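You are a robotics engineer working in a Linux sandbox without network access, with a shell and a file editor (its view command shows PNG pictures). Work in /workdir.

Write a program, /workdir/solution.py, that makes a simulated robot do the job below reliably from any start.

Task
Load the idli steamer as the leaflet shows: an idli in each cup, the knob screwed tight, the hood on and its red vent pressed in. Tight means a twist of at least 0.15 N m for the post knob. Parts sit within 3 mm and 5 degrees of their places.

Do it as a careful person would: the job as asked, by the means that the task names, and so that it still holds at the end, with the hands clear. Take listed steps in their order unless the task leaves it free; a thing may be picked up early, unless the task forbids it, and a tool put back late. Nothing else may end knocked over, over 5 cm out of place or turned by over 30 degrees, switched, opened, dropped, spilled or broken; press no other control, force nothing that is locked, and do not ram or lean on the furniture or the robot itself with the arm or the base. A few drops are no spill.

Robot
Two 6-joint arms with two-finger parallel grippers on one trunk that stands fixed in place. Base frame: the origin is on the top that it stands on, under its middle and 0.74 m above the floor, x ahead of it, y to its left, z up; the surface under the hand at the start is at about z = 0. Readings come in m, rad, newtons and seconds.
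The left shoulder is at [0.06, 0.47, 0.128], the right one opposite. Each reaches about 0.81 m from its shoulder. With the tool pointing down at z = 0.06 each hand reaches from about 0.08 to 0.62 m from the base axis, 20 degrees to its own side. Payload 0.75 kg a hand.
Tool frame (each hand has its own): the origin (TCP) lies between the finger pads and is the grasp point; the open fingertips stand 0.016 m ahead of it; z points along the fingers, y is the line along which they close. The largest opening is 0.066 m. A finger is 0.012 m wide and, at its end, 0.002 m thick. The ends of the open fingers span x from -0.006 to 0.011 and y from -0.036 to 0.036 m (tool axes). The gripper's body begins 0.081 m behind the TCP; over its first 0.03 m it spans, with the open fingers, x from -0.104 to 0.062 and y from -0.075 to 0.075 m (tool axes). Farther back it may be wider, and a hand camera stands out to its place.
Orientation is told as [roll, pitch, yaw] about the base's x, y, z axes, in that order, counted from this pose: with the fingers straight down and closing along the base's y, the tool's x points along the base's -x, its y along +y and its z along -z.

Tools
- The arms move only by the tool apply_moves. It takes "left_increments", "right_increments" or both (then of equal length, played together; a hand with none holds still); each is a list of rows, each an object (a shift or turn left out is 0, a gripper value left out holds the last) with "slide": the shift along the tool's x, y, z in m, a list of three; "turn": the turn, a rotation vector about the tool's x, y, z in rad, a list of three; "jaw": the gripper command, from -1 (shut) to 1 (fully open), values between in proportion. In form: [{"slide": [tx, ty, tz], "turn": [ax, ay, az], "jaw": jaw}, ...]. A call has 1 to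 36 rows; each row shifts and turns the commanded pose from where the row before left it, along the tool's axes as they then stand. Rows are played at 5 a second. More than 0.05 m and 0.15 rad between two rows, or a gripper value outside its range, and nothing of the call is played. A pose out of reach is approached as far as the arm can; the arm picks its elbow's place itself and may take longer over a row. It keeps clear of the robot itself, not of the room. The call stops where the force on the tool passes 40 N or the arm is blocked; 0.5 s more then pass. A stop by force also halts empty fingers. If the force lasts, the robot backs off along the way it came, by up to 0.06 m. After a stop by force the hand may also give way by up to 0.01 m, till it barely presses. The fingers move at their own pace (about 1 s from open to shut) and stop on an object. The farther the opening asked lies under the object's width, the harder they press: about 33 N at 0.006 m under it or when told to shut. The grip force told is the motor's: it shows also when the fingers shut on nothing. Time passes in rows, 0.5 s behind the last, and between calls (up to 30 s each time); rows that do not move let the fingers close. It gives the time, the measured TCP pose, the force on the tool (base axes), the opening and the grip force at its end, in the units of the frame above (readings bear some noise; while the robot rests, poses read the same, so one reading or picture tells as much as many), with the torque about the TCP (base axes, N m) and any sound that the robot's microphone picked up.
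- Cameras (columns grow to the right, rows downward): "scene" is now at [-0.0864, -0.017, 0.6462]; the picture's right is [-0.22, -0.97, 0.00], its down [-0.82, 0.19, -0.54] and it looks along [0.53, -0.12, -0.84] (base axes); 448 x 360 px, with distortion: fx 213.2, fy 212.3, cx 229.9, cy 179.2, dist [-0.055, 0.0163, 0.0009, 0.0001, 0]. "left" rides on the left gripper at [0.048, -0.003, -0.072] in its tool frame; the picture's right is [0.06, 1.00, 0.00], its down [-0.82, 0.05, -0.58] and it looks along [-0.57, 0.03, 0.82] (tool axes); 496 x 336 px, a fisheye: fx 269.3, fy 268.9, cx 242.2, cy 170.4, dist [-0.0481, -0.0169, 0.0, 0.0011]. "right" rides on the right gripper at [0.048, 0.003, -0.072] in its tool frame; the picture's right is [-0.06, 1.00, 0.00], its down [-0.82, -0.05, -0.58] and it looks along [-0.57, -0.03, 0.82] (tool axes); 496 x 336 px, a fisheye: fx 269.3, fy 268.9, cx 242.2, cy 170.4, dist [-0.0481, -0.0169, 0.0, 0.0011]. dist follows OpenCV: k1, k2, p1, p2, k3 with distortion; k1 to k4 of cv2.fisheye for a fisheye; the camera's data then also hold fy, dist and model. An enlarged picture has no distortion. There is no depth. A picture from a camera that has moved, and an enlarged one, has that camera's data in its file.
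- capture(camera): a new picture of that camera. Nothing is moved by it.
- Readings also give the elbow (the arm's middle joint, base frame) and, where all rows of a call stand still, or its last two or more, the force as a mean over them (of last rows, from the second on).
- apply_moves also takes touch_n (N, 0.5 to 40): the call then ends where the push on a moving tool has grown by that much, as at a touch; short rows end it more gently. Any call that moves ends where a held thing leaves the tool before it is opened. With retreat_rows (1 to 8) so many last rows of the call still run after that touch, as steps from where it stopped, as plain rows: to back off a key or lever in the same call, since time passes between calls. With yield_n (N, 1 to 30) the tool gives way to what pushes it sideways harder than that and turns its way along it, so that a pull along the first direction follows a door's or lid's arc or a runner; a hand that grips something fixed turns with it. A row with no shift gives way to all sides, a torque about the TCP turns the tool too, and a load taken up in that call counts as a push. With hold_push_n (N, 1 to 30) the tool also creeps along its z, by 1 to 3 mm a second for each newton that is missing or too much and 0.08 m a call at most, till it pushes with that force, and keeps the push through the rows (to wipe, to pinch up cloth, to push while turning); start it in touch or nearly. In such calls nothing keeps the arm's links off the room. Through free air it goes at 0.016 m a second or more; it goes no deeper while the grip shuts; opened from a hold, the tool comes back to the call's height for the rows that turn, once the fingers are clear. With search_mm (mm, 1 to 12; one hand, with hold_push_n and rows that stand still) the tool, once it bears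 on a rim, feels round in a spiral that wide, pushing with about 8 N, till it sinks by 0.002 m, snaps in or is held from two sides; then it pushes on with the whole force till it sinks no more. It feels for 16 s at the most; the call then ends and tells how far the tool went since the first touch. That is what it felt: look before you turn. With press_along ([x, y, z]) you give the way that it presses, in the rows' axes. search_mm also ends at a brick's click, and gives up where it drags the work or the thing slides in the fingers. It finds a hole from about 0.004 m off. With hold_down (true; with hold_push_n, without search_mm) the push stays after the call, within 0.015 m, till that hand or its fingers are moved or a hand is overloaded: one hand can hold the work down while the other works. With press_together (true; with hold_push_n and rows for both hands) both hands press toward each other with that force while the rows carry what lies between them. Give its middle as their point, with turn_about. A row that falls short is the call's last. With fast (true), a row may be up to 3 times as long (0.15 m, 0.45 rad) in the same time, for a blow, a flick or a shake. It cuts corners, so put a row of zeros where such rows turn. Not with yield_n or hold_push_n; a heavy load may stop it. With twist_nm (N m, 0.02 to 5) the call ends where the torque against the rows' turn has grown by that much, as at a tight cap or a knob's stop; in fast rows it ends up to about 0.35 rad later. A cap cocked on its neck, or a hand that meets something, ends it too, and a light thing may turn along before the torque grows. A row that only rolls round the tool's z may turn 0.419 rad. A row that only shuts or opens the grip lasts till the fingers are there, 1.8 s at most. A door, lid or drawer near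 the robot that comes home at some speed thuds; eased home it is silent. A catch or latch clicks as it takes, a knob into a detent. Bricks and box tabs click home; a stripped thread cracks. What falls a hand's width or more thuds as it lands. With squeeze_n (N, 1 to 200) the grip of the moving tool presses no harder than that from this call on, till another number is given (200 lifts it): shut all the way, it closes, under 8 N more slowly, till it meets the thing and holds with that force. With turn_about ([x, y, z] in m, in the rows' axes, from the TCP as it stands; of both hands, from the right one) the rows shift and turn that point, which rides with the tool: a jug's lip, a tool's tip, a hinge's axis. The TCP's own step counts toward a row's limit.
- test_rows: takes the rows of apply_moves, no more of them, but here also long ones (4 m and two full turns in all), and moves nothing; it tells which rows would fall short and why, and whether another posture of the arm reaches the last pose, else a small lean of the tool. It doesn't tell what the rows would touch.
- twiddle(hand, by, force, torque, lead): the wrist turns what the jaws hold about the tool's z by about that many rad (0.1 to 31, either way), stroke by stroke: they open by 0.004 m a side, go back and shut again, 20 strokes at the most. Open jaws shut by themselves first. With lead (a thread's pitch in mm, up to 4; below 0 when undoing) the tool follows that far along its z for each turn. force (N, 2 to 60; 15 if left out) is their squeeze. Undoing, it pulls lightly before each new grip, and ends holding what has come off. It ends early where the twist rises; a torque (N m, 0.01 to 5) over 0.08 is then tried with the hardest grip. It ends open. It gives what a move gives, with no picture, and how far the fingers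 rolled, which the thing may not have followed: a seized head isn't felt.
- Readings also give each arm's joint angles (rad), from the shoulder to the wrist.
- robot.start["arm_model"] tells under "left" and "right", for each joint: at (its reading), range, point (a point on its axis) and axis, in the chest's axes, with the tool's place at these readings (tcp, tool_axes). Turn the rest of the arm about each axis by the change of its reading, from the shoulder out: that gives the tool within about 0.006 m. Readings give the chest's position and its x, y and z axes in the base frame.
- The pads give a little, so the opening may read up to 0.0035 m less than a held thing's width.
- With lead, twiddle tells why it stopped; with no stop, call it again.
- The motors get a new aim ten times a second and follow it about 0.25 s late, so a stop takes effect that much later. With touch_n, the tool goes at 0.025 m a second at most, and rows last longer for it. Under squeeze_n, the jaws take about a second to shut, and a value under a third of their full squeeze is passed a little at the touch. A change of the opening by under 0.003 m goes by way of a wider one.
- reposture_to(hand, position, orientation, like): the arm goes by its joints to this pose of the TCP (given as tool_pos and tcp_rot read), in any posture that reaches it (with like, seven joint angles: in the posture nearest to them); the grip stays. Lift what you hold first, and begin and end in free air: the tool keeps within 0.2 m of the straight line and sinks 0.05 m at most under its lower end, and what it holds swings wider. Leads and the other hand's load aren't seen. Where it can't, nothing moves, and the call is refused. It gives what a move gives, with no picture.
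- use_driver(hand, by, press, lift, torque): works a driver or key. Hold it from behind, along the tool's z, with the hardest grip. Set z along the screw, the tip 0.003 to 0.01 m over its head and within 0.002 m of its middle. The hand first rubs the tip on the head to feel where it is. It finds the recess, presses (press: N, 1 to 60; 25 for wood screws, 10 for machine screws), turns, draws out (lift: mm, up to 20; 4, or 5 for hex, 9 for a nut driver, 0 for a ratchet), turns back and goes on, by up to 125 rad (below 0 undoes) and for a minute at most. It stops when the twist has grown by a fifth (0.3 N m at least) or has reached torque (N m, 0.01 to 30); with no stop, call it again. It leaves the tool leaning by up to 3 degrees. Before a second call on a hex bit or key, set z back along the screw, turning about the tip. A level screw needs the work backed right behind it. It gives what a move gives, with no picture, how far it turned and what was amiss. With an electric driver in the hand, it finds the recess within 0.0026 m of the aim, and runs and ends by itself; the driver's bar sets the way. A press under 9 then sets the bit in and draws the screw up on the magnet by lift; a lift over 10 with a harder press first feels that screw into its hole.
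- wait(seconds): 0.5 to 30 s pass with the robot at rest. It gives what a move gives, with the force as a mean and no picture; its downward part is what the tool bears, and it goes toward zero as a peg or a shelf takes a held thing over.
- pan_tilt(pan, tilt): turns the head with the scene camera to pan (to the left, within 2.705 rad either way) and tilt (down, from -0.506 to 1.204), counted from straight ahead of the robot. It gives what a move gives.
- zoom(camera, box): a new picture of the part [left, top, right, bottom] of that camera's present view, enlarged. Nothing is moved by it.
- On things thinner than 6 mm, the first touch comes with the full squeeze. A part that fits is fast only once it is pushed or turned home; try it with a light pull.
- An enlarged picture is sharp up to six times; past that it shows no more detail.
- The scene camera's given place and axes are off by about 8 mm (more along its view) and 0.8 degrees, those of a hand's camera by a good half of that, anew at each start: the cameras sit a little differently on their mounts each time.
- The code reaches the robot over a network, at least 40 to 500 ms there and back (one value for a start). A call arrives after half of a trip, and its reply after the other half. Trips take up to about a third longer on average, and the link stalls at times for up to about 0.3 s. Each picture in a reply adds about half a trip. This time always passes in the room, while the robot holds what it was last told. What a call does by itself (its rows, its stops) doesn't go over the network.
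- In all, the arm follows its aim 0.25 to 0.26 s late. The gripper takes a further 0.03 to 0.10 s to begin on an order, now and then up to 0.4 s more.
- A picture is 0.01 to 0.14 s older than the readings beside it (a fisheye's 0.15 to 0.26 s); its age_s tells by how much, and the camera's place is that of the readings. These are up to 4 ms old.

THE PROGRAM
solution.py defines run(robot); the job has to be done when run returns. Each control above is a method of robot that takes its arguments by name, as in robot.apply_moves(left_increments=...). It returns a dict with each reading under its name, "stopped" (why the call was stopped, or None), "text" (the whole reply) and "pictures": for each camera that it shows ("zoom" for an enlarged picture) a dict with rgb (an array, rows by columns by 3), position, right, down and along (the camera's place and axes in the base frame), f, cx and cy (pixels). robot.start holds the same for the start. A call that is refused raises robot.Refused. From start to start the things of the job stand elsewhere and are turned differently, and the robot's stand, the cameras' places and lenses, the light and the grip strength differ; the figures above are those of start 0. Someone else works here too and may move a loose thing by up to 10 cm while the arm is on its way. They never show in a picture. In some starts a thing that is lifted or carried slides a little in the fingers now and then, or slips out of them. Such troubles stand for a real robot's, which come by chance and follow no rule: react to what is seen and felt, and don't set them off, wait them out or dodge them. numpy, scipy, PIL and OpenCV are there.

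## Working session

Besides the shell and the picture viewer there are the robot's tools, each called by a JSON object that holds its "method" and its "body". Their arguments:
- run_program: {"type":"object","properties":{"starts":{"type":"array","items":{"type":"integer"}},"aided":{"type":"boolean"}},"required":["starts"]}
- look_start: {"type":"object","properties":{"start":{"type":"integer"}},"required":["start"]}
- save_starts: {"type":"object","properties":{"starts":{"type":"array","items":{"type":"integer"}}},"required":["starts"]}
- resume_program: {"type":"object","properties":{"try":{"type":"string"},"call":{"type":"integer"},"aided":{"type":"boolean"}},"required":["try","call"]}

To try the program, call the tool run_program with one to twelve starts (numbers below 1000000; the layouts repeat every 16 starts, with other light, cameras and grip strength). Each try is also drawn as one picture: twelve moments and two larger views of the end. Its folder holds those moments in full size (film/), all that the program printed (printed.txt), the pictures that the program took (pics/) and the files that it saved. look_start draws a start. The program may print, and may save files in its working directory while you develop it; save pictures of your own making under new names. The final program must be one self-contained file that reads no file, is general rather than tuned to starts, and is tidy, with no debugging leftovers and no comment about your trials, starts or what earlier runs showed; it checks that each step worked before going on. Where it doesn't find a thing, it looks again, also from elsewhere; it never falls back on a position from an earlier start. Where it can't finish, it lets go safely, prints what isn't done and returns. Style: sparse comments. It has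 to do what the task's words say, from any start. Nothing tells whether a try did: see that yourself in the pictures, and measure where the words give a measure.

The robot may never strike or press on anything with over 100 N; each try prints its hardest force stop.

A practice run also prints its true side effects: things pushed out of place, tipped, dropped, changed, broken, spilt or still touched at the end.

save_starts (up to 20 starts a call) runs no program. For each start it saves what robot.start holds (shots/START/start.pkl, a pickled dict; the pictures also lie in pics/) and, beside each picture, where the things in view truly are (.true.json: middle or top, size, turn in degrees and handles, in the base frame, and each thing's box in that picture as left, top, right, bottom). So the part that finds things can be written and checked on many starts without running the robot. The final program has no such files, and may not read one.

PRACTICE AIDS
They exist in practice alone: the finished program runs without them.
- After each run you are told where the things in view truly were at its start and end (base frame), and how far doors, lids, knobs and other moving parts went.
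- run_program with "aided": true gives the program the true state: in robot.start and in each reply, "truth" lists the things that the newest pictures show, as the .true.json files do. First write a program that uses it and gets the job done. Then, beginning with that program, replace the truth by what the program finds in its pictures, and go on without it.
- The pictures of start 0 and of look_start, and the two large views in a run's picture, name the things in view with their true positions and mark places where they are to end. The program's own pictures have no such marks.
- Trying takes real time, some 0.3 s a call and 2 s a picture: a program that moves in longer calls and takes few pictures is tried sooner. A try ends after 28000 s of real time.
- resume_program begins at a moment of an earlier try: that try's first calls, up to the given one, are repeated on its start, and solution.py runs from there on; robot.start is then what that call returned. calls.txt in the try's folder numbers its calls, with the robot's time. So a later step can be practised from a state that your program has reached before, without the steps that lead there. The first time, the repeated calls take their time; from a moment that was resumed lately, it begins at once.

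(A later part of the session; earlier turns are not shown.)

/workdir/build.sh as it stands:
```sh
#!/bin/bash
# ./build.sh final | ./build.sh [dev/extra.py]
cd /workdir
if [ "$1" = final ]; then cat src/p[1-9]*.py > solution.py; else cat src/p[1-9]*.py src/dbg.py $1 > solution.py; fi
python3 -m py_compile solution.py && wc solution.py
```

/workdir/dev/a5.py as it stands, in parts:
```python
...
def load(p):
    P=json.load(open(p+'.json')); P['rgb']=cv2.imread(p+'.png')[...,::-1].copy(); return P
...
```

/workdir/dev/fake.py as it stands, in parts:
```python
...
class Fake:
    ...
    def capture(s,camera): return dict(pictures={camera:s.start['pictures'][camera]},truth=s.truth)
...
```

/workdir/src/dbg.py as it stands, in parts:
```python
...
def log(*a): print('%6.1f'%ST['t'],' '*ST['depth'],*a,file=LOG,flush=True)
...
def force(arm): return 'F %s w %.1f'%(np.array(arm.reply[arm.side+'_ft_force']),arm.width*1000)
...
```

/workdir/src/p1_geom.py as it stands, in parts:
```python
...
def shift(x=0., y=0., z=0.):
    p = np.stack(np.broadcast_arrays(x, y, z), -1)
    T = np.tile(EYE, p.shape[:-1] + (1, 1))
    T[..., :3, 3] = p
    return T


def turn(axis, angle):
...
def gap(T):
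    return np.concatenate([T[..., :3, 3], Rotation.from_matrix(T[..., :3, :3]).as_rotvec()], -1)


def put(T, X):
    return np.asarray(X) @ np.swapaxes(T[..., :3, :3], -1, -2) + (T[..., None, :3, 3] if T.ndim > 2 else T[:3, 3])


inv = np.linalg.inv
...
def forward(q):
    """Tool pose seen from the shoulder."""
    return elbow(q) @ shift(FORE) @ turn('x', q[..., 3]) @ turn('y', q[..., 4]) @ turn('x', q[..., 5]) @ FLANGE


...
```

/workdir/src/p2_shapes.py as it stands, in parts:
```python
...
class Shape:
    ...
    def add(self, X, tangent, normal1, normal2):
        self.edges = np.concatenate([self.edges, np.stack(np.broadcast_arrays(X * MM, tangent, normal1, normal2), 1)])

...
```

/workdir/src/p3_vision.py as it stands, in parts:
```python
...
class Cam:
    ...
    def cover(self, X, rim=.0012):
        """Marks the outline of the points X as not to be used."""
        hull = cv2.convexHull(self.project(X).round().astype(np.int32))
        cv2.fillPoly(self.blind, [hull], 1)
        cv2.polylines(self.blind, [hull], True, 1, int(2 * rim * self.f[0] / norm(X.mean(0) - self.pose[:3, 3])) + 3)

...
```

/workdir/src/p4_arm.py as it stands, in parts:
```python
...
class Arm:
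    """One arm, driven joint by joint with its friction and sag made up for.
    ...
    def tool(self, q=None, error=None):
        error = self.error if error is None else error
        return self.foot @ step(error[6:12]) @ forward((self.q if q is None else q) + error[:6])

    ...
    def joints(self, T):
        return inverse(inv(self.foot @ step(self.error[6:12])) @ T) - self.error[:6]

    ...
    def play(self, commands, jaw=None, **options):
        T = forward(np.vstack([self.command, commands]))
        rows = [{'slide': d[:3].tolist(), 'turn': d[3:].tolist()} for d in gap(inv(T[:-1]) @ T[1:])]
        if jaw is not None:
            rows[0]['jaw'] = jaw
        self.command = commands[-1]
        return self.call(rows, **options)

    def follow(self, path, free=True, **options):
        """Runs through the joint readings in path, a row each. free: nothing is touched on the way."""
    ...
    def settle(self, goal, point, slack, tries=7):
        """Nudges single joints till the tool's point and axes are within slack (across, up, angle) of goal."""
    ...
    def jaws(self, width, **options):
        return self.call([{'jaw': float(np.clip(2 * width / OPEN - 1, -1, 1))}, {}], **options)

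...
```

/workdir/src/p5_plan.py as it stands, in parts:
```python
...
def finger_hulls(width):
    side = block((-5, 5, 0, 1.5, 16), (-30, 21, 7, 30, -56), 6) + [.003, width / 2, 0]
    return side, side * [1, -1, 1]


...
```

```bash
cd /workdir && cut -c1-200 runs/011_start19/dbg.txt | grep -v "joints allow"
```

```text
   0.0  start q6 -0.02 lead6 1 Mz -0.010 F [2.2 2.3 1.6] w 27.6 tcp [ 347.4 -116.1  178.7] [([0.347, -0.118, 0.079], -90.0), ([0.346, -0.119, 0.166], 11.0)]
 284.6  pressed q6 -0.02 lead6 1 Mz -0.020 F [ 2.   4.  13.2] w 27.6 tcp [ 347.4 -115.7  176.5] [([0.347, -0.118, 0.079], -90.0), ([0.347, -0.118, 0.164], 12.0)]
 286.4  turn q6 0.57 lead6 12 Mz 0.050 F [ 1.4  0.9 11.6] w 27.2 tcp [ 347.9 -116.2  176.4] [([0.347, -0.119, 0.079], -90.0), ([0.347, -0.119, 0.164], -22.0)]
 288.2  turn q6 1.17 lead6 9 Mz 0.020 F [ 1.3 -0.7  9.1] w 27.2 tcp [ 347.7 -116.7  176. ] [([0.347, -0.119, 0.079], -90.0), ([0.347, -0.118, 0.164], -56.0)]
 290.1  turn q6 1.77 lead6 11 Mz -0.010 F [ 1.9 -0.9 10.4] w 27.2 tcp [ 347.5 -117.2  175.8] [([0.347, -0.118, 0.079], -90.0), ([0.347, -0.118, 0.164], -90.0)]
 291.9  turn q6 2.37 lead6 11 Mz 0.050 F [ 1.6  0.5 13.7] w 27.2 tcp [ 347.  -117.3  176. ] [([0.347, -0.118, 0.079], -90.0), ([0.347, -0.118, 0.164], -124.0)]
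 293.4  eased q6 2.37 lead6 -1 Mz -0.010 F [-0.6 -1.9 -0.2] w 27.2 tcp [ 347.3 -117.7  176. ] [([0.347, -0.118, 0.079], -90.0), ([0.347, -0.118, 0.164], -124.0)]
 297.9  back q6 -2.43 lead6 -2 Mz 0.020 F [ 0.3 -0.5 -0.5] w 39.9 tcp [ 347.6 -117.2  175.9] [([0.347, -0.118, 0.079], -90.0), ([0.347, -0.118, 0.164], -124.0)]
 300.4  shut q6 -2.42 lead6 1 Mz 0.020 F [-2.2 -1.7  0.4] w 27.5 tcp [ 346.2 -118.5  170.4] [([0.346, -0.12, 0.079], -91.0), ([0.346, -0.12, 0.164], -124.0)]
 301.8  pressed q6 -2.42 lead6 2 Mz 0.020 F [-0.4  0.6  9.4] w 27.5 tcp [ 346.1 -118.3  170. ] [([0.346, -0.12, 0.079], -91.0), ([0.346, -0.12, 0.164], -124.0)]
 303.7  turn q6 -1.83 lead6 10 Mz 0.030 F [-0.1  1.5  5.9] w 27.5 tcp [ 346.  -117.9  169.9] [([0.346, -0.12, 0.079], -91.0), ([0.346, -0.12, 0.164], -159.0)]
 305.5  turn q6 -1.23 lead6 10 Mz 0.020 F [-2.5 -1.4  5.8] w 27.5 tcp [ 346.1 -117.8  169.4] [([0.346, -0.12, 0.079], -91.0), ([0.346, -0.12, 0.164], 167.0)]
 307.4  turn q6 -0.63 lead6 9 Mz 0.020 F [2.  2.7 5. ] w 27.5 tcp [ 346.2 -117.8  169.3] [([0.346, -0.12, 0.079], -91.0), ([0.346, -0.12, 0.164], 132.0)]
 309.2  turn q6 -0.03 lead6 9 Mz 0.040 F [1.2 0.2 5.5] w 27.2 tcp [ 346.4 -118.   169.1] [([0.346, -0.121, 0.079], -91.0), ([0.346, -0.121, 0.163], 97.0)]
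 311.1  turn q6 0.57 lead6 10 Mz 0.020 F [1.4 0.7 5. ] w 27.2 tcp [ 346.6 -118.3  168.5] [([0.346, -0.121, 0.079], -91.0), ([0.346, -0.121, 0.163], 63.0)]
 312.9  turn q6 1.16 lead6 14 Mz 0.010 F [0.8 2.3 9.9] w 27.2 tcp [ 346.5 -118.6  168.1] [([0.346, -0.121, 0.079], -91.0), ([0.346, -0.121, 0.163], 28.0)]
 314.8  turn q6 1.77 lead6 11 Mz 0.000 F [1.  0.1 8.3] w 27.2 tcp [ 346.5 -118.6  168.3] [([0.346, -0.121, 0.079], -91.0), ([0.346, -0.12, 0.163], -7.0)]
 316.6  turn q6 2.37 lead6 12 Mz 0.050 F [-1.5 -1.   3.8] w 27.1 tcp [ 346.1 -118.7  167.7] [([0.346, -0.121, 0.079], -91.0), ([0.346, -0.121, 0.163], -42.0)]
 318.1  eased q6 2.36 lead6 5 Mz 0.000 F [-0.8 -3.7  0.2] w 27.1 tcp [ 346.3 -118.9  168. ] [([0.346, -0.121, 0.079], -90.0), ([0.346, -0.121, 0.163], -41.0)]
 322.4  back q6 -2.43 lead6 -1 Mz -0.020 F [ 0.4 -0.7 -0.3] w 40.4 tcp [ 347.9 -117.9  169.7] [([0.346, -0.121, 0.079], -90.0), ([0.346, -0.121, 0.163], -41.0)]
 325.0  shut q6 -2.44 lead6 5 Mz 0.000 F [-0.8 -1.9  0. ] w 27.3 tcp [ 349.1 -118.3  168.1] [([0.346, -0.121, 0.079], -90.0), ([0.346, -0.121, 0.163], -41.0)]
 326.5  pressed q6 -2.43 lead6 5 Mz -0.030 F [ 2.6  3.8 13.8] w 27.3 tcp [ 349.5 -118.   167.1] [([0.346, -0.121, 0.079], -90.0), ([0.346, -0.121, 0.163], -40.0)]
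 328.3  turn q6 -1.85 lead6 15 Mz 0.030 F [-0.1 -1.6 10.7] w 27.2 tcp [ 349.6 -120.1  167. ] [([0.346, -0.121, 0.079], -90.0), ([0.346, -0.121, 0.163], -74.0)]
 330.1  turn q6 -1.24 lead6 13 Mz 0.050 F [-2.7 -4.   9.1] w 26.6 tcp [ 348.6 -122.1  164.4] [([0.346, -0.12, 0.079], -90.0), ([0.346, -0.12, 0.163], -101.0)]
 332.0  turn q6 -0.64 lead6 14 Mz 0.030 F [-2.8 -2.7  9. ] w 26.5 tcp [ 346.5 -121.9  163. ] [([0.346, -0.12, 0.079], -91.0), ([0.346, -0.12, 0.163], -132.0)]
 333.9  turn q6 -0.04 lead6 9 Mz 0.070 F [-1.6 -1.6  7.4] w 26.5 tcp [ 344.7 -120.5  162.9] [([0.346, -0.12, 0.079], -91.0), ([0.346, -0.12, 0.163], -165.0)]
 335.7  turn q6 0.56 lead6 13 Mz 0.030 F [-3.3 -4.2  3.6] w 26.6 tcp [ 343.1 -118.6  162.6] [([0.346, -0.12, 0.079], -91.0), ([0.346, -0.12, 0.162], 162.0)]
 337.6  turn q6 1.15 lead6 19 Mz 0.070 F [0.2 3.  6.6] w 26.6 tcp [ 342.9 -116.7  162.2] [([0.346, -0.12, 0.079], -91.0), ([0.346, -0.12, 0.162], 128.0)]
 339.4  turn q6 1.75 lead6 18 Mz 0.090 F [-1.  -0.1  4.2] w 26.7 tcp [ 344.6 -115.5  162.3] [([0.347, -0.121, 0.079], -92.0), ([0.347, -0.121, 0.162], 93.0)]
 341.3  turn q6 2.34 lead6 26 Mz 0.130 F [0.  0.6 2.8] w 27.0 tcp [ 346.8 -118.2  162.4] [([0.347, -0.124, 0.079], -94.0), ([0.347, -0.124, 0.162], 59.0)]
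 342.7  eased q6 2.34 lead6 1 Mz -0.010 F [ 1.9  1.  -0.5] w 27.0 tcp [ 346.9 -118.8  162.4] [([0.347, -0.125, 0.079], -95.0), ([0.347, -0.125, 0.162], 59.0)]
 347.0  back q6 -2.45 lead6 -3 Mz 0.020 F [2.8 1.3 0.8] w 39.5 tcp [ 349.9 -120.   162.6] [([0.347, -0.125, 0.079], -95.0), ([0.347, -0.125, 0.162], 59.0)]
 349.5  shut q6 -2.46 lead6 6 Mz 0.000 F [-1.8 -1.4 -0.2] w 27.8 tcp [ 349.8 -122.   158.9] [([0.347, -0.125, 0.079], -95.0), ([0.347, -0.125, 0.162], 59.0)]
 351.1  pressed q6 -2.46 lead6 8 Mz 0.010 F [ 0.7  1.3 10.8] w 27.8 tcp [ 349.6 -122.   158.5] [([0.347, -0.125, 0.079], -95.0), ([0.347, -0.125, 0.162], 59.0)]
 353.3  turn q6 -1.88 lead6 28 Mz 0.190 F [3.2 1.8 8.1] w 26.9 tcp [ 352.9 -124.5  158.2] [([0.347, -0.125, 0.079], -95.0), ([0.347, -0.125, 0.162], 38.0)]
 355.2  turn q6 -1.28 lead6 27 Mz 0.100 F [-1.  -3.7 13.4] w 25.1 tcp [ 352.6 -128.5  157.3] [([0.347, -0.123, 0.079], -96.0), ([0.347, -0.123, 0.162], 15.0)]
 357.0  turn q6 -0.67 lead6 17 Mz 0.070 F [-5.1 -5.6 10.7] w 24.8 tcp [ 344.9 -121.9  156.4] [([0.344, -0.115, 0.079], -103.0), ([0.345, -0.115, 0.162], -16.0)]
 359.3  turn q6 -0.07 lead6 20 Mz 0.080 F [-4.6 -1.7  7.4] w 24.3 tcp [ 341.4 -118.5  155.7] [([0.346, -0.113, 0.079], -105.0), ([0.346, -0.113, 0.162], -48.0)]
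 361.2  turn q6 0.53 lead6 17 Mz 0.120 F [-3.6  0.2  3.1] w 24.2 tcp [ 337.6 -114.6  155.5] [([0.346, -0.113, 0.079], -105.0), ([0.346, -0.113, 0.162], -82.0)]
 363.4  turn q6 1.13 lead6 21 Mz 0.090 F [ 0.5  6.6 10.2] w 21.5 tcp [ 340.3 -113.   155.5] [([0.353, -0.118, 0.079], -108.0), ([0.353, -0.118, 0.162], -101.0)]
 365.8  turn q6 1.73 lead6 17 Mz 0.080 F [4.6 5.3 6.7] w 21.1 tcp [ 347.2 -118.2  154.7] [([0.357, -0.13, 0.079], -117.0), ([0.356, -0.13, 0.162], -133.0)]
 367.6  turn q6 2.34 lead6 13 Mz 0.070 F [ 0.  -0.1  1.6] w 21.0 tcp [ 350.8 -123.1  154.5] [([0.352, -0.139, 0.079], -127.0), ([0.352, -0.139, 0.161], -168.0)]
 369.1  eased q6 2.33 lead6 3 Mz 0.000 F [0.5 0.2 0.6] w 21.0 tcp [ 350.8 -123.1  154.5] [([0.352, -0.139, 0.079], -127.0), ([0.352, -0.139, 0.161], -168.0)]
 373.6  back q6 -2.45 lead6 -10 Mz 0.000 F [0.  0.9 2.7] w 40.3 tcp [ 350.1 -123.5  156.4] [([0.363, -0.132, 0.081], -115.0), ([0.364, -0.13, 0.164], -139.0)]
 376.2  shut q6 -2.45 lead6 -0 Mz 0.000 F [ 0.3 -1.7 -0.4] w 26.1 tcp [ 351.8 -128.5  151.5] [([0.363, -0.132, 0.082], -114.0), ([0.363, -0.129, 0.164], -138.0)]
 377.8  pressed q6 -2.45 lead6 2 Mz -0.030 F [ 0.  -3.5  6.4] w 26.1 tcp [ 352.1 -130.4  150.2] [([0.363, -0.133, 0.08], -114.0), ([0.363, -0.131, 0.163], -138.0)]
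 380.4  turn q6 -1.86 lead6 13 Mz 0.040 F [-2.7  0.7  6.5] w 22.0 tcp [ 341.9 -120.7  148.2] [([0.358, -0.129, 0.079], -121.0), ([0.358, -0.129, 0.161], -172.0)]
 382.5    ## apply_moves stopped in row 6 (right hand): the held thing left the tool; the commanded pose is now the measured one stopped in row 6 (right hand): the held thing left the tool; the comman
 382.5  turn q6 -1.29 lead6 0 Mz -0.020 F [-2.1 -0.8 -0.8] w 0.3 tcp [ 342.6 -120.7  146.8] [([0.36, -0.142, 0.082], -119.0), ([0.361, -0.145, 0.165], -179.0)]
 382.5  end; real 259 s
```

```bash
cd /workdir && cat > dev/x2.py <<'E'
STIFF=np.array([43,265,227,10,37,10.4])
def jac(q):
    T=forward(q); return np.array([np.r_[(forward(q+d*1e-5)-T)[:3,3],gap(forward(q+d*1e-5)@inv(T))[3:]]/1e-5 for d in np.eye(6)]).T
def DEV(robot):
    robot.start['pictures']={'right':robot.capture(camera='right')['pictures']['right']}
    arm=Arm(robot,'right')
    c=[c for c in pickle.load(open('/workdir/runs/010_start19/rec.pkl','rb'))['calls'] if c['call']==154][-1]
    arm.command,arm.bias=c['command'],c['bias']
    def say(tag):
        r=arm.reply; log(tag,'q6 %.2f'%arm.q[5],'lead6 %.0f'%((arm.command-arm.q)[5]*1000),'Mz %.3f'%r['right_moment'][2],force(arm),'tcp',arm.tool()[:3,3]*1000,[(t['centre'],t['yaw']) for t in ST['truth'] if t['name'] in('steamer dish','post knob')])
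    say('start')
    def press(F): return jac(arm.q)[:3].T@[0,0,-F]/STIFF
    axis=arm.tool()@shift(-.0003,0,0)@shift(0,0,.002)@turn('z',-arm.q[5]); E=.002
    def pose(a,sunk): return axis@turn('z',a)@shift(-E,0,sunk)
    sunk=0; a=arm.q[5]; arm.jaws(.038)
    for stroke in range(10):
        arm.follow(arm.joints(np.array([pose(b,sunk) for b in np.linspace(a,-2.6,int(abs(a+2.6)/.14)+2)[1:]])))
        a=-2.6; arm.settle(pose(a,sunk),[0,0,.01],(.001,.001,.025))
        arm.jaws(0,squeeze_n=200); say('shut')
        p=press(6)
        b=np.arange(a,2.6,.12); path=arm.joints(np.array([pose(x,sunk+(x-a)*.00125/6.283) for x in b]))
        ok=arm.follow(np.vstack([path[0]+p*.5,path[0]+p,path[0]+p]),free=False); say('pressed')
        ok=arm.play(path[1:]+arm.bias+p+np.eye(6)[5]*.008,twist_nm=.12); say('turned')
        sunk+=(arm.q[5]-a)*.00125/6.283; a=arm.q[5]
        if not ok: break
        arm.follow(np.array([path[-1]+p*.5,path[-1]]),free=False); arm.jaws(.038); say('open')
    arm.play(arm.command+np.outer([.3,.6,1,1],press(14))); say('pressed')
    for i in range(25):
        arm.play(arm.command+np.outer([.02,.02],np.eye(6)[5])); say('tight')
E
./build.sh dev/x2.py
```

```text
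 1532  9464 77245 solution.py
```

{"method": "resume_program", "body": {"try": "010_start19", "call": 154, "aided": true}}

```text
start 19: the program ran to its end; ended at 582 s after 141 calls; force stops 0; side effects: none; picture: runs/012_start19/film.png
truly, at the start (base frame, m): steamer dish middle [0.345, -0.12, 0.079], turned -91.0 degrees; idli mould middle [0.242, 0.058, 0.021], turned -89.0 degrees; idli middle [0.206, -0.35, 0.015], turned -96.0 degrees; idli middle [0.366, -0.449, 0.015], turned 34.0 degrees; idli middle [0.055, -0.177, 0.011], turned 95.0 degrees; idli mould middle [0.25, 0.217, 0.021], turned -55.0 degrees; idli middle [0.085, -0.298, 0.011], turned 143.0 degrees; idli middle [0.29, -0.365, 0.015], turned -90.0 degrees; idli middle [0.227, -0.446, 0.015], turned 25.0 degrees; idli mould middle [0.419, 0.264, 0.021], turned -98.0 degrees; idli middle [-0.009, -0.317, 0.011], turned 121.0 degrees; idli middle [0.368, -0.365, 0.015], turned -90.0 degrees; idli middle [0.466, -0.334, 0.011], turned 35.0 degrees; steamer hood middle [0.46, 0.05, 0.088], turned -90.0 degrees; post knob middle [0.484, -0.147, 0.011], turned -91.0 degrees; steam vent middle [0.092, -0.028, 0.012], turned -61.0 degrees
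truly, at the end (base frame, m): steamer dish middle [0.326, -0.045, 0.079], turned -64.0 degrees; idli mould middle [0.322, -0.047, 0.041], turned -64.0 degrees; idli middle [0.206, -0.35, 0.015], turned -96.0 degrees; idli middle [0.366, -0.449, 0.015], turned 34.0 degrees; idli middle [0.055, -0.177, 0.011], turned 95.0 degrees; idli mould middle [0.322, -0.047, 0.083], turned -64.0 degrees; idli middle [0.085, -0.298, 0.011], turned 143.0 degrees; idli middle [0.29, -0.365, 0.015], turned -90.0 degrees; idli middle [0.227, -0.446, 0.015], turned 25.0 degrees; idli mould middle [0.327, -0.039, 0.125], turned 176.0 degrees; idli middle [-0.009, -0.317, 0.011], turned 121.0 degrees; idli middle [0.368, -0.365, 0.015], turned -90.0 degrees; idli middle [0.466, -0.334, 0.011], turned 35.0 degrees; steamer hood middle [0.471, 0.059, 0.088], turned -91.0 degrees; post knob middle [0.326, -0.045, 0.159], turned -21.0 degrees; steam vent middle [0.092, -0.028, 0.012], turned -61.0 degrees
```

```bash
cd /workdir && cut -c1-260 runs/012_start19/dbg.txt | grep -v "None right joints allow[^|]*$"
```

```text
   0.0  start q6 -0.02 lead6 1 Mz -0.010 F [2.2 2.3 1.6] w 27.6 tcp [ 347.4 -116.1  178.7] [([0.347, -0.118, 0.079], -90.0), ([0.346, -0.119, 0.166], 11.0)]
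 290.4  shut q6 -2.60 lead6 0 Mz 0.040 F [0.9 2.  0.8] w 27.1 tcp [ 345.4 -117.2  176.4] [([0.346, -0.118, 0.079], -90.0), ([0.347, -0.119, 0.165], 12.0)]
 291.6  pressed q6 -2.60 lead6 -1 Mz -0.060 F [1.1 0.6 7.6] w 27.1 tcp [ 344.9 -117.   176.1] [([0.346, -0.118, 0.079], -90.0), ([0.346, -0.119, 0.164], 12.0)]
 301.5  turned q6 2.56 lead6 9 Mz 0.010 F [-0.2 -1.3  0.8] w 27.3 tcp [ 347.3 -118.5  175.5] [([0.347, -0.12, 0.079], -92.0), ([0.347, -0.119, 0.164], 77.0)]
 303.8  open q6 2.56 lead6 1 Mz -0.030 F [ 0.9  0.3 -1.4] w 38.5 tcp [ 349.  -117.3  177.9] [([0.349, -0.119, 0.079], -91.0), ([0.349, -0.119, 0.163], 77.0)]
 315.9  shut q6 -2.59 lead6 -5 Mz 0.000 F [0.8 2.1 0.3] w 27.5 tcp [ 346.4 -117.4  176.4] [([0.349, -0.119, 0.079], -92.0), ([0.348, -0.119, 0.164], 77.0)]
 317.1  pressed q6 -2.59 lead6 -6 Mz 0.000 F [ 1.7  1.7 10.1] w 27.5 tcp [ 346.  -117.9  175.9] [([0.348, -0.119, 0.079], -92.0), ([0.348, -0.119, 0.163], 77.0)]
 327.0  turned q6 2.57 lead6 -3 Mz 0.060 F [-0.7  0.8  6.7] w 27.5 tcp [ 344.1 -118.1  176.1] [([0.343, -0.118, 0.08], -98.0), ([0.344, -0.118, 0.163], 141.0)]
 329.5  open q6 2.57 lead6 -11 Mz 0.000 F [ 1.7  1.4 -1.9] w 37.8 tcp [ 346.7 -117.5  179. ] [([0.346, -0.118, 0.079], -98.0), ([0.346, -0.118, 0.162], 142.0)]
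 341.6  shut q6 -2.59 lead6 -7 Mz -0.010 F [-0.1 -0.5  0.5] w 27.5 tcp [ 345.5 -117.   174.1] [([0.346, -0.118, 0.079], -98.0), ([0.346, -0.119, 0.163], 142.0)]
 342.9  pressed q6 -2.60 lead6 -12 Mz 0.010 F [-1.9 -1.7  2.7] w 27.5 tcp [ 343.  -116.9  173.3] [([0.343, -0.119, 0.079], -98.0), ([0.343, -0.119, 0.162], 142.0)]
 352.8  turned q6 2.56 lead6 -4 Mz 0.020 F [-0.2 -0.8  1.6] w 27.5 tcp [ 344.1 -115.4  172.8] [([0.343, -0.117, 0.079], -99.0), ([0.344, -0.117, 0.162], -154.0)]
 355.5  open q6 2.56 lead6 -13 Mz 0.010 F [ 1.9  2.8 -0.8] w 38.5 tcp [ 347.6 -116.1  177. ] [([0.348, -0.118, 0.079], -99.0), ([0.348, -0.118, 0.161], -154.0)]
 370.6  shut q6 -2.59 lead6 -16 Mz -0.010 F [1.8 1.5 2.9] w 26.8 tcp [ 345.2 -116.6  172.6] [([0.348, -0.118, 0.079], -99.0), ([0.348, -0.118, 0.161], -154.0)]
 371.9  pressed q6 -2.60 lead6 -15 Mz -0.030 F [2.1 1.2 7.5] w 26.8 tcp [ 343.9 -116.4  172.4] [([0.347, -0.117, 0.079], -98.0), ([0.347, -0.118, 0.161], -154.0)]
 381.8  turned q6 2.56 lead6 -14 Mz 0.070 F [-1.  -2.1  6.1] w 26.9 tcp [ 346.3 -118.4  172.7] [([0.346, -0.118, 0.08], -101.0), ([0.346, -0.117, 0.162], -92.0)]
 384.1  open q6 2.56 lead6 -22 Mz 0.010 F [ 1.9  1.1 -0.3] w 38.3 tcp [ 348.  -116.7  173.1] [([0.348, -0.12, 0.079], -99.0), ([0.348, -0.12, 0.16], -92.0)]
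 401.7  shut q6 -2.59 lead6 -16 Mz -0.020 F [0.4 2.  0.1] w 26.5 tcp [ 345.5 -117.8  169.6] [([0.348, -0.119, 0.079], -99.0), ([0.348, -0.119, 0.161], -92.0)]
 403.0  pressed q6 -2.59 lead6 -26 Mz -0.030 F [1.6 2.  9.6] w 26.4 tcp [ 344.6 -117.4  169.2] [([0.347, -0.119, 0.079], -99.0), ([0.347, -0.119, 0.16], -91.0)]
 413.3  turned q6 2.56 lead6 -16 Mz 0.040 F [0.2 3.5 5.6] w 26.3 tcp [ 342.5 -113.1  170.5] [([0.341, -0.114, 0.08], -152.0), ([0.342, -0.113, 0.161], -26.0)]
 415.6  open q6 2.56 lead6 -27 Mz -0.010 F [ 0.7  1.6 -2.2] w 38.0 tcp [ 350.7 -117.3  172.3] [([0.356, -0.117, 0.079], -150.0), ([0.355, -0.118, 0.16], -24.0)]
 432.9  shut q6 -2.61 lead6 -22 Mz -0.020 F [-1.1 -1.6 -1.6] w 0.1 tcp [ 342.  -113.2  172. ] [([0.365, -0.096, 0.079], -118.0), ([0.365, -0.096, 0.16], 15.0)]
 434.1  pressed q6 -2.60 lead6 -22 Mz -0.020 F [-0.5 -0.8  1.2] w 0.1 tcp [ 342.2 -118.5  165.9] [([0.365, -0.096, 0.079], -118.0), ([0.365, -0.096, 0.16], 15.0)]
 444.0  turned q6 2.56 lead6 -24 Mz 0.040 F [ 1.9  2.8 -0.2] w 0.1 tcp [ 342.8 -115.4  163.8] [([0.365, -0.096, 0.079], -118.0), ([0.365, -0.096, 0.16], 15.0)]
 446.7  open q6 2.56 lead6 -30 Mz -0.020 F [-0.4 -0.3 -1.3] w 37.7 tcp [ 344.  -116.   174.7] [([0.367, -0.096, 0.08], -117.0), ([0.367, -0.095, 0.161], 35.0)]
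 461.1  shut q6 -2.60 lead6 -22 Mz 0.010 F [1.  1.6 1.4] w 0.0 tcp [ 345.3 -116.7  169.6] [([0.368, -0.098, 0.079], -116.0), ([0.368, -0.098, 0.159], -84.0)]
 462.4  pressed q6 -2.59 lead6 -28 Mz 0.040 F [-1.1 -0.3  1.6] w 0.0 tcp [ 344.9 -116.9  161.1] [([0.368, -0.098, 0.079], -116.0), ([0.368, -0.098, 0.159], -84.0)]
 472.3  turned q6 2.56 lead6 -23 Mz -0.010 F [-0.1 -0.7  0.5] w 0.0 tcp [ 343.8 -116.5  159.6] [([0.368, -0.098, 0.079], -116.0), ([0.368, -0.098, 0.159], -84.0)]
 474.8  open q6 2.56 lead6 -36 Mz -0.030 F [ 1.1  0.4 -1.5] w 37.9 tcp [ 346.5 -118.9  166.2] [([0.37, -0.098, 0.08], -115.0), ([0.371, -0.097, 0.16], -70.0)]
 490.2  shut q6 -2.59 lead6 -36 Mz 0.000 F [-0.1 -2.4 -1.8] w 0.4 tcp [ 345.6 -116.4  170.1] [([0.326, -0.045, 0.079], -64.0), ([0.326, -0.045, 0.159], -21.0)]
 491.4  pressed q6 -2.59 lead6 -40 Mz 0.010 F [-0.8 -0.9  0. ] w 0.4 tcp [ 343.2 -115.6  165.6] [([0.326, -0.045, 0.079], -64.0), ([0.326, -0.045, 0.159], -21.0)]
 501.4  turned q6 2.56 lead6 -31 Mz 0.030 F [3.  3.6 0.1] w 0.4 tcp [ 345.6 -116.2  163.7] [([0.326, -0.045, 0.079], -64.0), ([0.326, -0.045, 0.159], -21.0)]
 504.2  open q6 2.56 lead6 -41 Mz -0.010 F [ 1.3  2.2 -0.6] w 38.1 tcp [ 347.3 -117.1  170.2] [([0.326, -0.045, 0.079], -64.0), ([0.326, -0.045, 0.159], -21.0)]
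 515.5  shut q6 -2.60 lead6 -36 Mz 0.000 F [2.5 4.  0.9] w 0.2 tcp [ 345.6 -117.9  167.3] [([0.326, -0.045, 0.079], -64.0), ([0.326, -0.045, 0.159], -21.0)]
 516.8  pressed q6 -2.60 lead6 -40 Mz -0.010 F [-0.5  0.6  1.6] w 0.2 tcp [ 341.5 -116.3  162.7] [([0.326, -0.045, 0.079], -64.0), ([0.326, -0.045, 0.159], -21.0)]
 526.9  turned q6 2.57 lead6 -36 Mz -0.010 F [ 0.  -0.2  0.3] w 0.2 tcp [ 345.4 -116.6  165.6] [([0.326, -0.045, 0.079], -64.0), ([0.326, -0.045, 0.159], -21.0)]
 529.5  open q6 2.56 lead6 -37 Mz -0.020 F [ 0.3  1.1 -2. ] w 38.0 tcp [ 347.5 -116.   168.7] [([0.326, -0.045, 0.079], -64.0), ([0.326, -0.045, 0.159], -21.0)]
 540.8  shut q6 -2.59 lead6 -35 Mz 0.000 F [ 0.3  0.6 -1.2] w 0.0 tcp [ 345.5 -116.3  168. ] [([0.326, -0.045, 0.079], -64.0), ([0.326, -0.045, 0.159], -21.0)]
 542.0  pressed q6 -2.60 lead6 -38 Mz 0.010 F [1.  0.4 1.2] w 0.0 tcp [ 343.3 -116.3  165.1] [([0.326, -0.045, 0.079], -64.0), ([0.326, -0.045, 0.159], -21.0)]
 551.9  turned q6 2.57 lead6 -39 Mz 0.010 F [ 0.4  0.3 -0.3] w 0.0 tcp [ 345.  -116.1  165.7] [([0.326, -0.045, 0.079], -64.0), ([0.326, -0.045, 0.159], -21.0)]
 554.6  open q6 2.57 lead6 -49 Mz 0.030 F [ 2.3  2.1 -0.8] w 38.4 tcp [ 347.3 -115.2  168.7] [([0.326, -0.045, 0.079], -64.0), ([0.326, -0.045, 0.159], -21.0)]
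 556.1  pressed q6 2.56 lead6 -45 Mz 0.000 F [1.  0.2 1.2] w 38.4 tcp [ 345.8 -117.4  163.6] [([0.326, -0.045, 0.079], -64.0), ([0.326, -0.045, 0.159], -21.0)]
 557.1  tight q6 2.58 lead6 -39 Mz 0.010 F [-0.7 -0.2  0.3] w 38.4 tcp [ 346.  -117.6  163.5] [([0.326, -0.045, 0.079], -64.0), ([0.326, -0.045, 0.159], -21.0)]
 558.2  tight q6 2.60 lead6 -41 Mz 0.020 F [0.5 0.  1.4] w 38.4 tcp [ 345.3 -117.6  163.5] [([0.326, -0.045, 0.079], -64.0), ([0.326, -0.045, 0.159], -21.0)]
 559.2  tight q6 2.62 lead6 -43 Mz 0.010 F [-1.1 -2.1  0.9] w 38.4 tcp [ 345.4 -118.   163.4] [([0.326, -0.045, 0.079], -64.0), ([0.326, -0.045, 0.159], -21.0)]
 560.3  tight q6 2.64 lead6 -38 Mz 0.020 F [-0.2  1.  -0.3] w 38.4 tcp [ 345.7 -117.9  163.4] [([0.326, -0.045, 0.079], -64.0), ([0.326, -0.045, 0.159], -21.0)]
 561.3  tight q6 2.65 lead6 -37 Mz -0.010 F [-0.5 -0.2  1.1] w 38.4 tcp [ 345.7 -118.   163.3] [([0.326, -0.045, 0.079], -64.0), ([0.326, -0.045, 0.159], -21.0)]
 562.4  tight q6 2.68 lead6 -46 Mz 0.010 F [-0.7 -1.7 -0.4] w 38.4 tcp [ 345.3 -118.6  162.9] [([0.326, -0.045, 0.079], -64.0), ([0.326, -0.045, 0.159], -21.0)]
 563.4  tight q6 2.70 lead6 -43 Mz 0.050 F [-1.5 -1.7  0.2] w 38.4 tcp [ 345.3 -118.5  162.9] [([0.326, -0.045, 0.079], -64.0), ([0.326, -0.045, 0.159], -21.0)]
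 564.4  tight q6 2.72 lead6 -41 Mz 0.010 F [-1.5  0.5  0.5] w 38.4 tcp [ 345.5 -118.3  162.9] [([0.326, -0.045, 0.079], -64.0), ([0.326, -0.045, 0.159], -21.0)]
 565.5  tight q6 2.74 lead6 -45 Mz 0.010 F [-0.1  0.1  1. ] w 38.4 tcp [ 345.3 -118.1  162.8] [([0.326, -0.045, 0.079], -64.0), ([0.326, -0.045, 0.159], -21.0)]
 566.5  tight q6 2.76 lead6 -42 Mz 0.010 F [-1.8 -1.1  0. ] w 38.4 tcp [ 345.3 -118.1  162.8] [([0.326, -0.045, 0.079], -64.0), ([0.326, -0.045, 0.159], -21.0)]
 567.6  tight q6 2.78 lead6 -47 Mz -0.010 F [-0.2 -1.9 -0.7] w 38.4 tcp [ 345.3 -118.1  162.8] [([0.326, -0.045, 0.079], -64.0), ([0.326, -0.045, 0.159], -21.0)]
 568.6  tight q6 2.80 lead6 -41 Mz -0.010 F [-0.9 -0.9 -0.5] w 38.4 tcp [ 345.4 -117.7  163.2] [([0.326, -0.045, 0.079], -64.0), ([0.326, -0.045, 0.159], -21.0)]
 569.7  tight q6 2.82 lead6 -45 Mz 0.010 F [ 0.3 -0.2  0.7] w 38.4 tcp [ 345.4 -117.7  163.2] [([0.326, -0.045, 0.079], -64.0), ([0.326, -0.045, 0.159], -21.0)]
 570.7  tight q6 2.84 lead6 -41 Mz 0.010 F [0.6 1.7 0.7] w 38.4 tcp [ 345.3 -117.9  162.8] [([0.326, -0.045, 0.079], -64.0), ([0.326, -0.045, 0.159], -21.0)]
 571.8  tight q6 2.86 lead6 -42 Mz -0.010 F [0.5 0.5 0.2] w 38.4 tcp [ 345.2 -117.8  162.8] [([0.326, -0.045, 0.079], -64.0), ([0.326, -0.045, 0.159], -21.0)]
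 572.8  tight q6 2.88 lead6 -44 Mz 0.050 F [1.  0.1 0.2] w 38.4 tcp [ 345.1 -117.8  162.7] [([0.326, -0.045, 0.079], -64.0), ([0.326, -0.045, 0.159], -21.0)]
 573.9  tight q6 2.90 lead6 -40 Mz 0.030 F [0.6 0.6 0.4] w 38.4 tcp [ 345.1 -117.8  162.7] [([0.326, -0.045, 0.079], -64.0), ([0.326, -0.045, 0.159], -21.0)]
 575.0  tight q6 2.92 lead6 -42 Mz 0.020 F [-0.7 -0.4  0.2] w 38.4 tcp [ 345.1 -117.8  162.7] [([0.326, -0.045, 0.079], -64.0), ([0.326, -0.045, 0.159], -21.0)]
 576.0  tight q6 2.94 lead6 -41 Mz 0.010 F [-0.1 -0.3 -0.3] w 38.4 tcp [ 345.1 -117.8  162.6] [([0.326, -0.045, 0.079], -64.0), ([0.326, -0.045, 0.159], -21.0)]
 577.1  tight q6 2.96 lead6 -42 Mz 0.010 F [-1.1 -1.2 -0.4] w 38.4 tcp [ 344.9 -117.6  162.6] [([0.326, -0.045, 0.079], -64.0), ([0.326, -0.045, 0.159], -21.0)]
 578.1  tight q6 2.98 lead6 -44 Mz -0.020 F [-3.4 -2.9 -1.5] w 38.4 tcp [ 344.9 -118.   163. ] [([0.326, -0.045, 0.079], -64.0), ([0.326, -0.045, 0.159], -21.0)]
 579.2  tight q6 3.00 lead6 -46 Mz 0.030 F [-0.4 -0.4 -0.2] w 38.4 tcp [ 345.8 -117.5  162.8] [([0.326, -0.045, 0.079], -64.0), ([0.326, -0.045, 0.159], -21.0)]
 580.2  tight q6 3.02 lead6 -39 Mz -0.010 F [ 0.6 -0.7 -0.1] w 38.4 tcp [ 345.7 -117.5  162.7] [([0.326, -0.045, 0.079], -64.0), ([0.326, -0.045, 0.159], -21.0)]
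 581.3  tight q6 3.04 lead6 -42 Mz 0.030 F [0.9 2.1 0.5] w 38.4 tcp [ 345.6 -117.7  162.4] [([0.326, -0.045, 0.079], -64.0), ([0.326, -0.045, 0.159], -21.0)]
 582.3  tight q6 3.05 lead6 -34 Mz 0.000 F [0.9 1.9 1.2] w 38.4 tcp [ 345.5 -117.7  162.3] [([0.326, -0.045, 0.079], -64.0), ([0.326, -0.045, 0.159], -21.0)]
 582.3  end; real 218 s
```

```bash
cd /workdir && ls runs/010_start19/fits | sed -n 25,50p | tr '\n' ' '; python3 view.py 4 330 1 runs/010_start19/fits/f027*.jpg runs/010_start19/fits/f028*.jpg runs/010_start19/fits/f030*.jpg runs/010_start19/fits/f032*.jpg runs/010_start19/fits/f033*.jpg runs/010_start19/fits/f035*.jpg runs/010_start19/fits/f036*.jpg runs/010_start19/fits/f042*.jpg runs/010_start19/fits/f043*.jpg runs/010_start19/fits/f044*.jpg runs/010_start19/fits/f048*.jpg runs/010_start19/fits/f049*.jpg
```

```text
f025_look_at_load.jpg f026_resight.jpg f027_look.jpg f028_look_at_load.jpg f029_look_at_load.jpg f030_look_at_load.jpg f031_look_at_load.jpg f032_resight.jpg f033_look.jpg f034_resight.jpg f035_look.jpg f036_look_at_load.jpg f037_look_at_load.jpg f038_look_at_load.jpg f039_look_at_load.jpg f040_look_at_load.jpg f041_look_at_load.jpg f042_resight.jpg f043_look.jpg f044_look_at_load.jpg f045_look_at_load.jpg f046_look_at_load.jpg f047_look_at_load.jpg f048_resight.jpg f049_look.jpg 
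```

View /workdir/tmp/v.png

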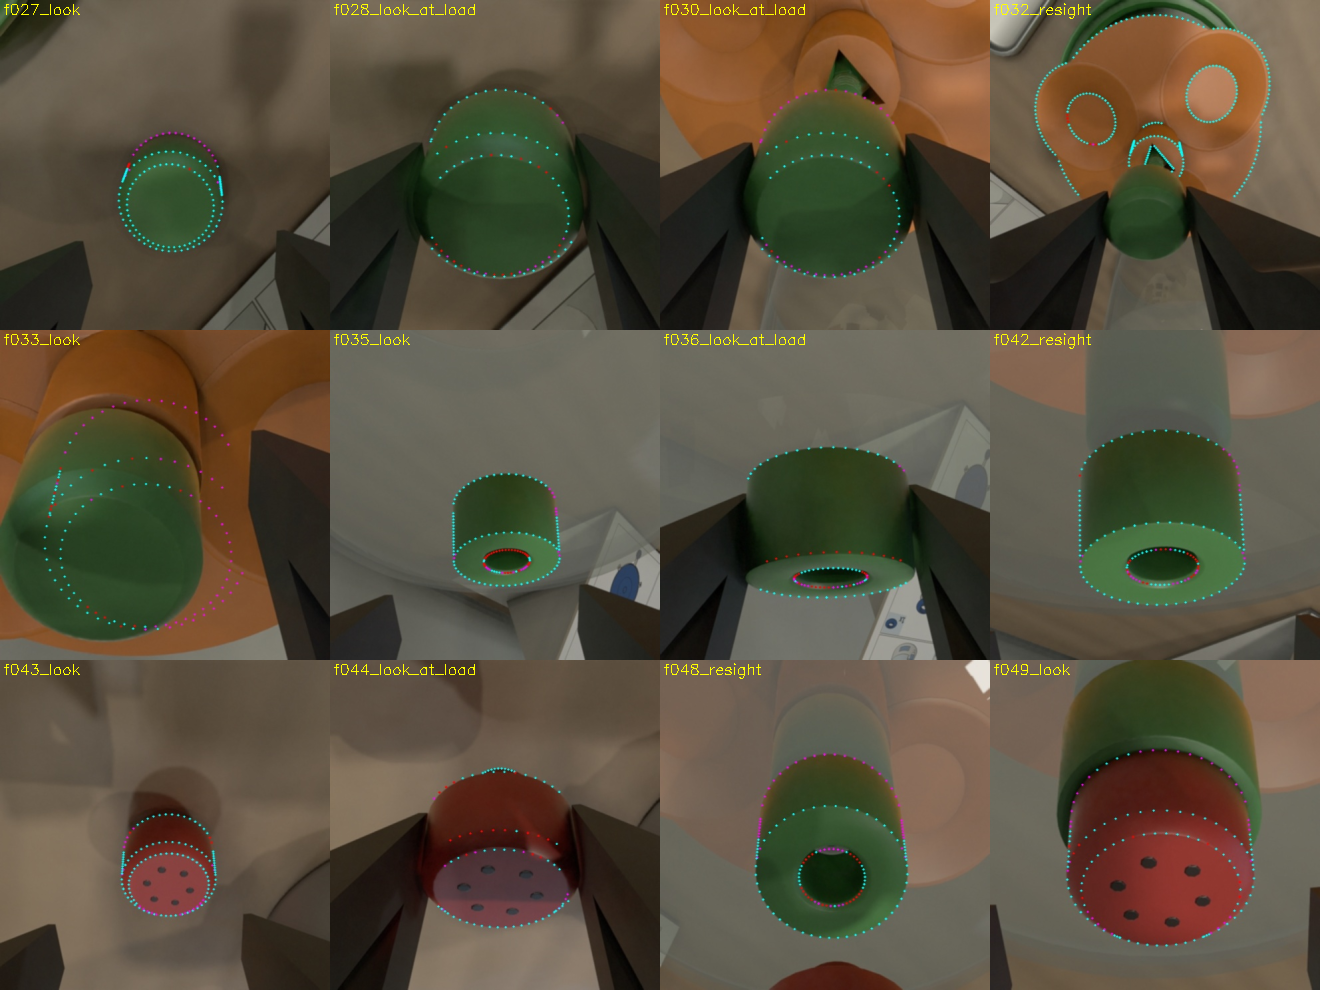

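```bash
cd /workdir && ls runs/010_start19/pics | tail -4; cat runs/010_start19/pics/$(ls runs/010_start19/pics | grep -v true | grep json | tail -2 | head -1) | head -c 700; echo; cat view.py; python3 - <<'E'
import pickle
R=pickle.load(open('/workdir/runs/010_start19/rec.pkl','rb'))
print([(t['name'],t['size'],t['foot_top_z']) for t in R['truth'][0][1] if t['name']!='idli'])
print(R['fits'][26]['meta'])
E
```

```text
263_scene.json
263_scene.png
265_scene.json
265_scene.png
{"position": [-0.0864, -0.006, 0.6445], "right": [-0.0811, -0.9967, 0.0], "down": [-0.8494, 0.0691, -0.5232], "along": [0.5215, -0.0424, -0.8522], "f": 188.9, "cx": 229.9, "cy": 179.2, "fy": 188.1, "dist": [-0.055, 0.0163, 0.0009, 0.0001, 0], "model": "radial", "age_s": 0.068}
import sys,cv2,numpy as np
def mont(paths,out,cols=2,size=None,gain=1.0):
    ims=[cv2.imread(p) if isinstance(p,str) else p for p in paths]
    W=size or max(i.shape[1] for i in ims)
    ims=[cv2.resize(i,(W,int(i.shape[0]*W/i.shape[1])),interpolation=cv2.INTER_CUBIC if W>i.shape[1] else cv2.INTER_AREA) for i in ims]
    H=max(i.shape[0] for i in ims)
    rows=(len(ims)+cols-1)//cols
    M=np.zeros((rows*H,cols*W,3),np.uint8)
    for k,i in enumerate(ims):
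        if gain!=1: i=(255*(i/255.)**(1/gain)).astype(np.uint8)
        i=i.copy()
        if isinstance(paths[k],str): cv2.putText(i,paths[k].split('/')[-1][:-4],(3,14),0,.5,(0,255,255),1)
        M[k//cols*H:k//cols*H+i.shape[0],k%cols*W:k%cols*W+W]=i
    cv2.imwrite(out,M)
if __name__=='__main__':
    mont(sys.argv[4:],'tmp/v.png',int(sys.argv[1]),int(sys.argv[2]),float(sys.argv[3]))
def scatter(x,y,c=None,title='',W=300,H=260,line=False):
    im=np.full((H,W,3),255,np.uint8); x,y=np.asarray(x,float),np.asarray(y,float)
    lo,hi=np.array([x.min(),y.min()]),np.array([x.max(),y.max()]); pad=(hi-lo)*.06+1e-9; lo,hi=lo-pad,hi+pad
    f=lambda a,b:(int((a-lo[0])/(hi[0]-lo[0])*W),int(H-(b-lo[1])/(hi[1]-lo[1])*H))
    cv2.line(im,f(lo[0],0),f(hi[0],0),(180,180,180)); cv2.line(im,f(0,lo[1]),f(0,hi[1]),(180,180,180))
    c=np.zeros(len(x)) if c is None else (np.asarray(c,float)-np.min(c))/(np.ptp(c)+1e-9)
    for a,b,k in zip(x,y,c): cv2.circle(im,f(a,b),2,(int(255*(1-k)),0,int(255*k)),-1)
    cv2.putText(im,'%s y %.3g..%.3g'%(title,y.min(),y.max()),(3,12),0,.45,(0,0,0)); cv2.putText(im,'x %.3g..%.3g'%(x.min(),x.max()),(3,H-4),0,.45,(0,0,0)); cv2.rectangle(im,(0,0),(W-1,H-1),(0,0,0))
    return im
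[('steamer dish', [0.178, 0.178, 0.157], [0.0, 0.157]), ('idli mould', [0.138, 0.135, 0.042], [0.0, 0.042]), ('idli mould', [0.138, 0.135, 0.042], [0.0, 0.042]), ('idli mould', [0.138, 0.135, 0.042], [0.0, 0.042]), ('steamer hood', [0.169, 0.169, 0.176], [0.0, 0.176]), ('post knob', [0.029, 0.028, 0.022], [0.0, 0.022]), ('steam vent', [0.026, 0.026, 0.024], [0.0, 0.024])]
{'call': 138, 'last': 'zoom', 'side': 'right', 'tool': array([[-0.65867857,  0.75241713,  0.0033161 ,  0.4850804 ],
       [ 0.75240515,  0.65862373,  0.0100629 , -0.14197814],
       [ 0.00538744,  0.00912327, -0.99994387,  0.07616823],
       [ 0.        ,  0.        ,  0.        ,  1.        ]]), 'width': 0.0371, 'pose': array([[ 0.78833536,  0.50144849,  0.3564783 ,  0.4589169 ],
       [ 0.61516823, -0.6516405 , -0.443771  , -0.10307689],
       [ 0.0097674 ,  0.5691345 , -0.82218643,  0.14501439],
       [ 0.        ,  0.        ,  0.        ,  1.        ]])}
```

```bash
cd /workdir && ls runs/010_start19/pics | grep -E "^1[3-6]" | tr '\n' ' '; sed -n 136,142p runs/010_start19/calls.txt; cat > dev/replay.py <<'E'
from lib import *
import json,os
def load_cam(run,meta):
    p=glob.glob('/workdir/runs/%s/pics/%03d_*.png'%(run,meta['call']))[0]
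    pic=json.load(open(p[:-4]+'.json')); pic['rgb']=cv2.imread(p)[...,::-1]
    cam=Cam(pic,meta['pose'])
    for finger in finger_hulls(meta['width']): cam.cover(put(meta['tool'],finger))
    return cam
def fits_of(run,kind=None,who=None):
    R=pickle.load(open('/workdir/runs/%s/rec.pkl'%run,'rb')); seen=set()
    for f in R['fits']:
        if f['meta'] and kind in (None,f['kind']) and (who is None or f['name'][5:] in who) and f['meta']['call'] not in seen:
            seen.add(f['meta']['call']); yield f
E
python3 - <<'E'
import sys; sys.path.insert(0,'/workdir/dev')
from replay import *
for run in ['010_start19','010_start21','010_start6']:
    for k in ('knob','vent','hood'):
        print(run,k,[(f['name'],f['meta']['call']) for f in fits_of(run,k)])
f=next(fits_of('010_start19','knob')); print(load_cam('010_start19',f['meta']).size)
E
```

```text
132_left.json 132_left.png 135_left.json 135_left.png 142_right.json 142_right.png 144_zoom.json 144_zoom.png 153_right.json 153_right.png 155_right.json 155_right.png 166_zoom.json 166_zoom.png 169_zoom.json 169_zoom.png 136 253.3 s zoom
137 259.2 s apply_moves
138 259.4 s zoom
139 260.6 s apply_moves
140 262.6 s apply_moves
141 263.9 s apply_moves
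142 264.9 s apply_moves
010_start19 knob [('f027_look', 138), ('f028_look_at_load', 148), ('f030_look_at_load', 150), ('f033_look', 160)]
010_start19 vent [('f043_look', 191), ('f044_look_at_load', 199), ('f046_look_at_load', 201), ('f049_look', 218)]
010_start19 hood [('f035_look', 164), ('f036_look_at_load', 172), ('f038_look_at_load', 174), ('f040_look_at_load', 180), ('f042_resight', 189), ('f048_resight', 202)]
010_start21 knob [('f027_look', 132), ('f028_look_at_load', 138), ('f030_look_at_load', 140), ('f033_look', 156)]
010_start21 vent []
010_start21 hood []
010_start6 knob [('f027_look', 131), ('f028_look_at_load', 137), ('f030_look_at_load', 139), ('f033_look', 150)]
010_start6 vent [('f045_look', 202), ('f046_look_at_load', 212), ('f048_look_at_load', 214), ('f051_look', 231)]
010_start6 hood [('f037_look', 176), ('f038_look_at_load', 184), ('f040_look_at_load', 186), ('f042_look_at_load', 191), ('f044_resight', 200), ('f050_resight', 215)]Traceback (most recent call last):
  File "<stdin>", line 6, in <module>
  File "/workdir/dev/replay.py", line 4, in load_cam
    p=glob.glob('/workdir/runs/%s/pics/%03d_*.png'%(run,meta['call']))[0]
      ~~~~~~~~~~~~~~~~~~~~~~~~~~~~~~~~~~~~~~~~~~~~~~~~~~~~~~~~~~~~~~~~^^^
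IndexError: list index out of range
```

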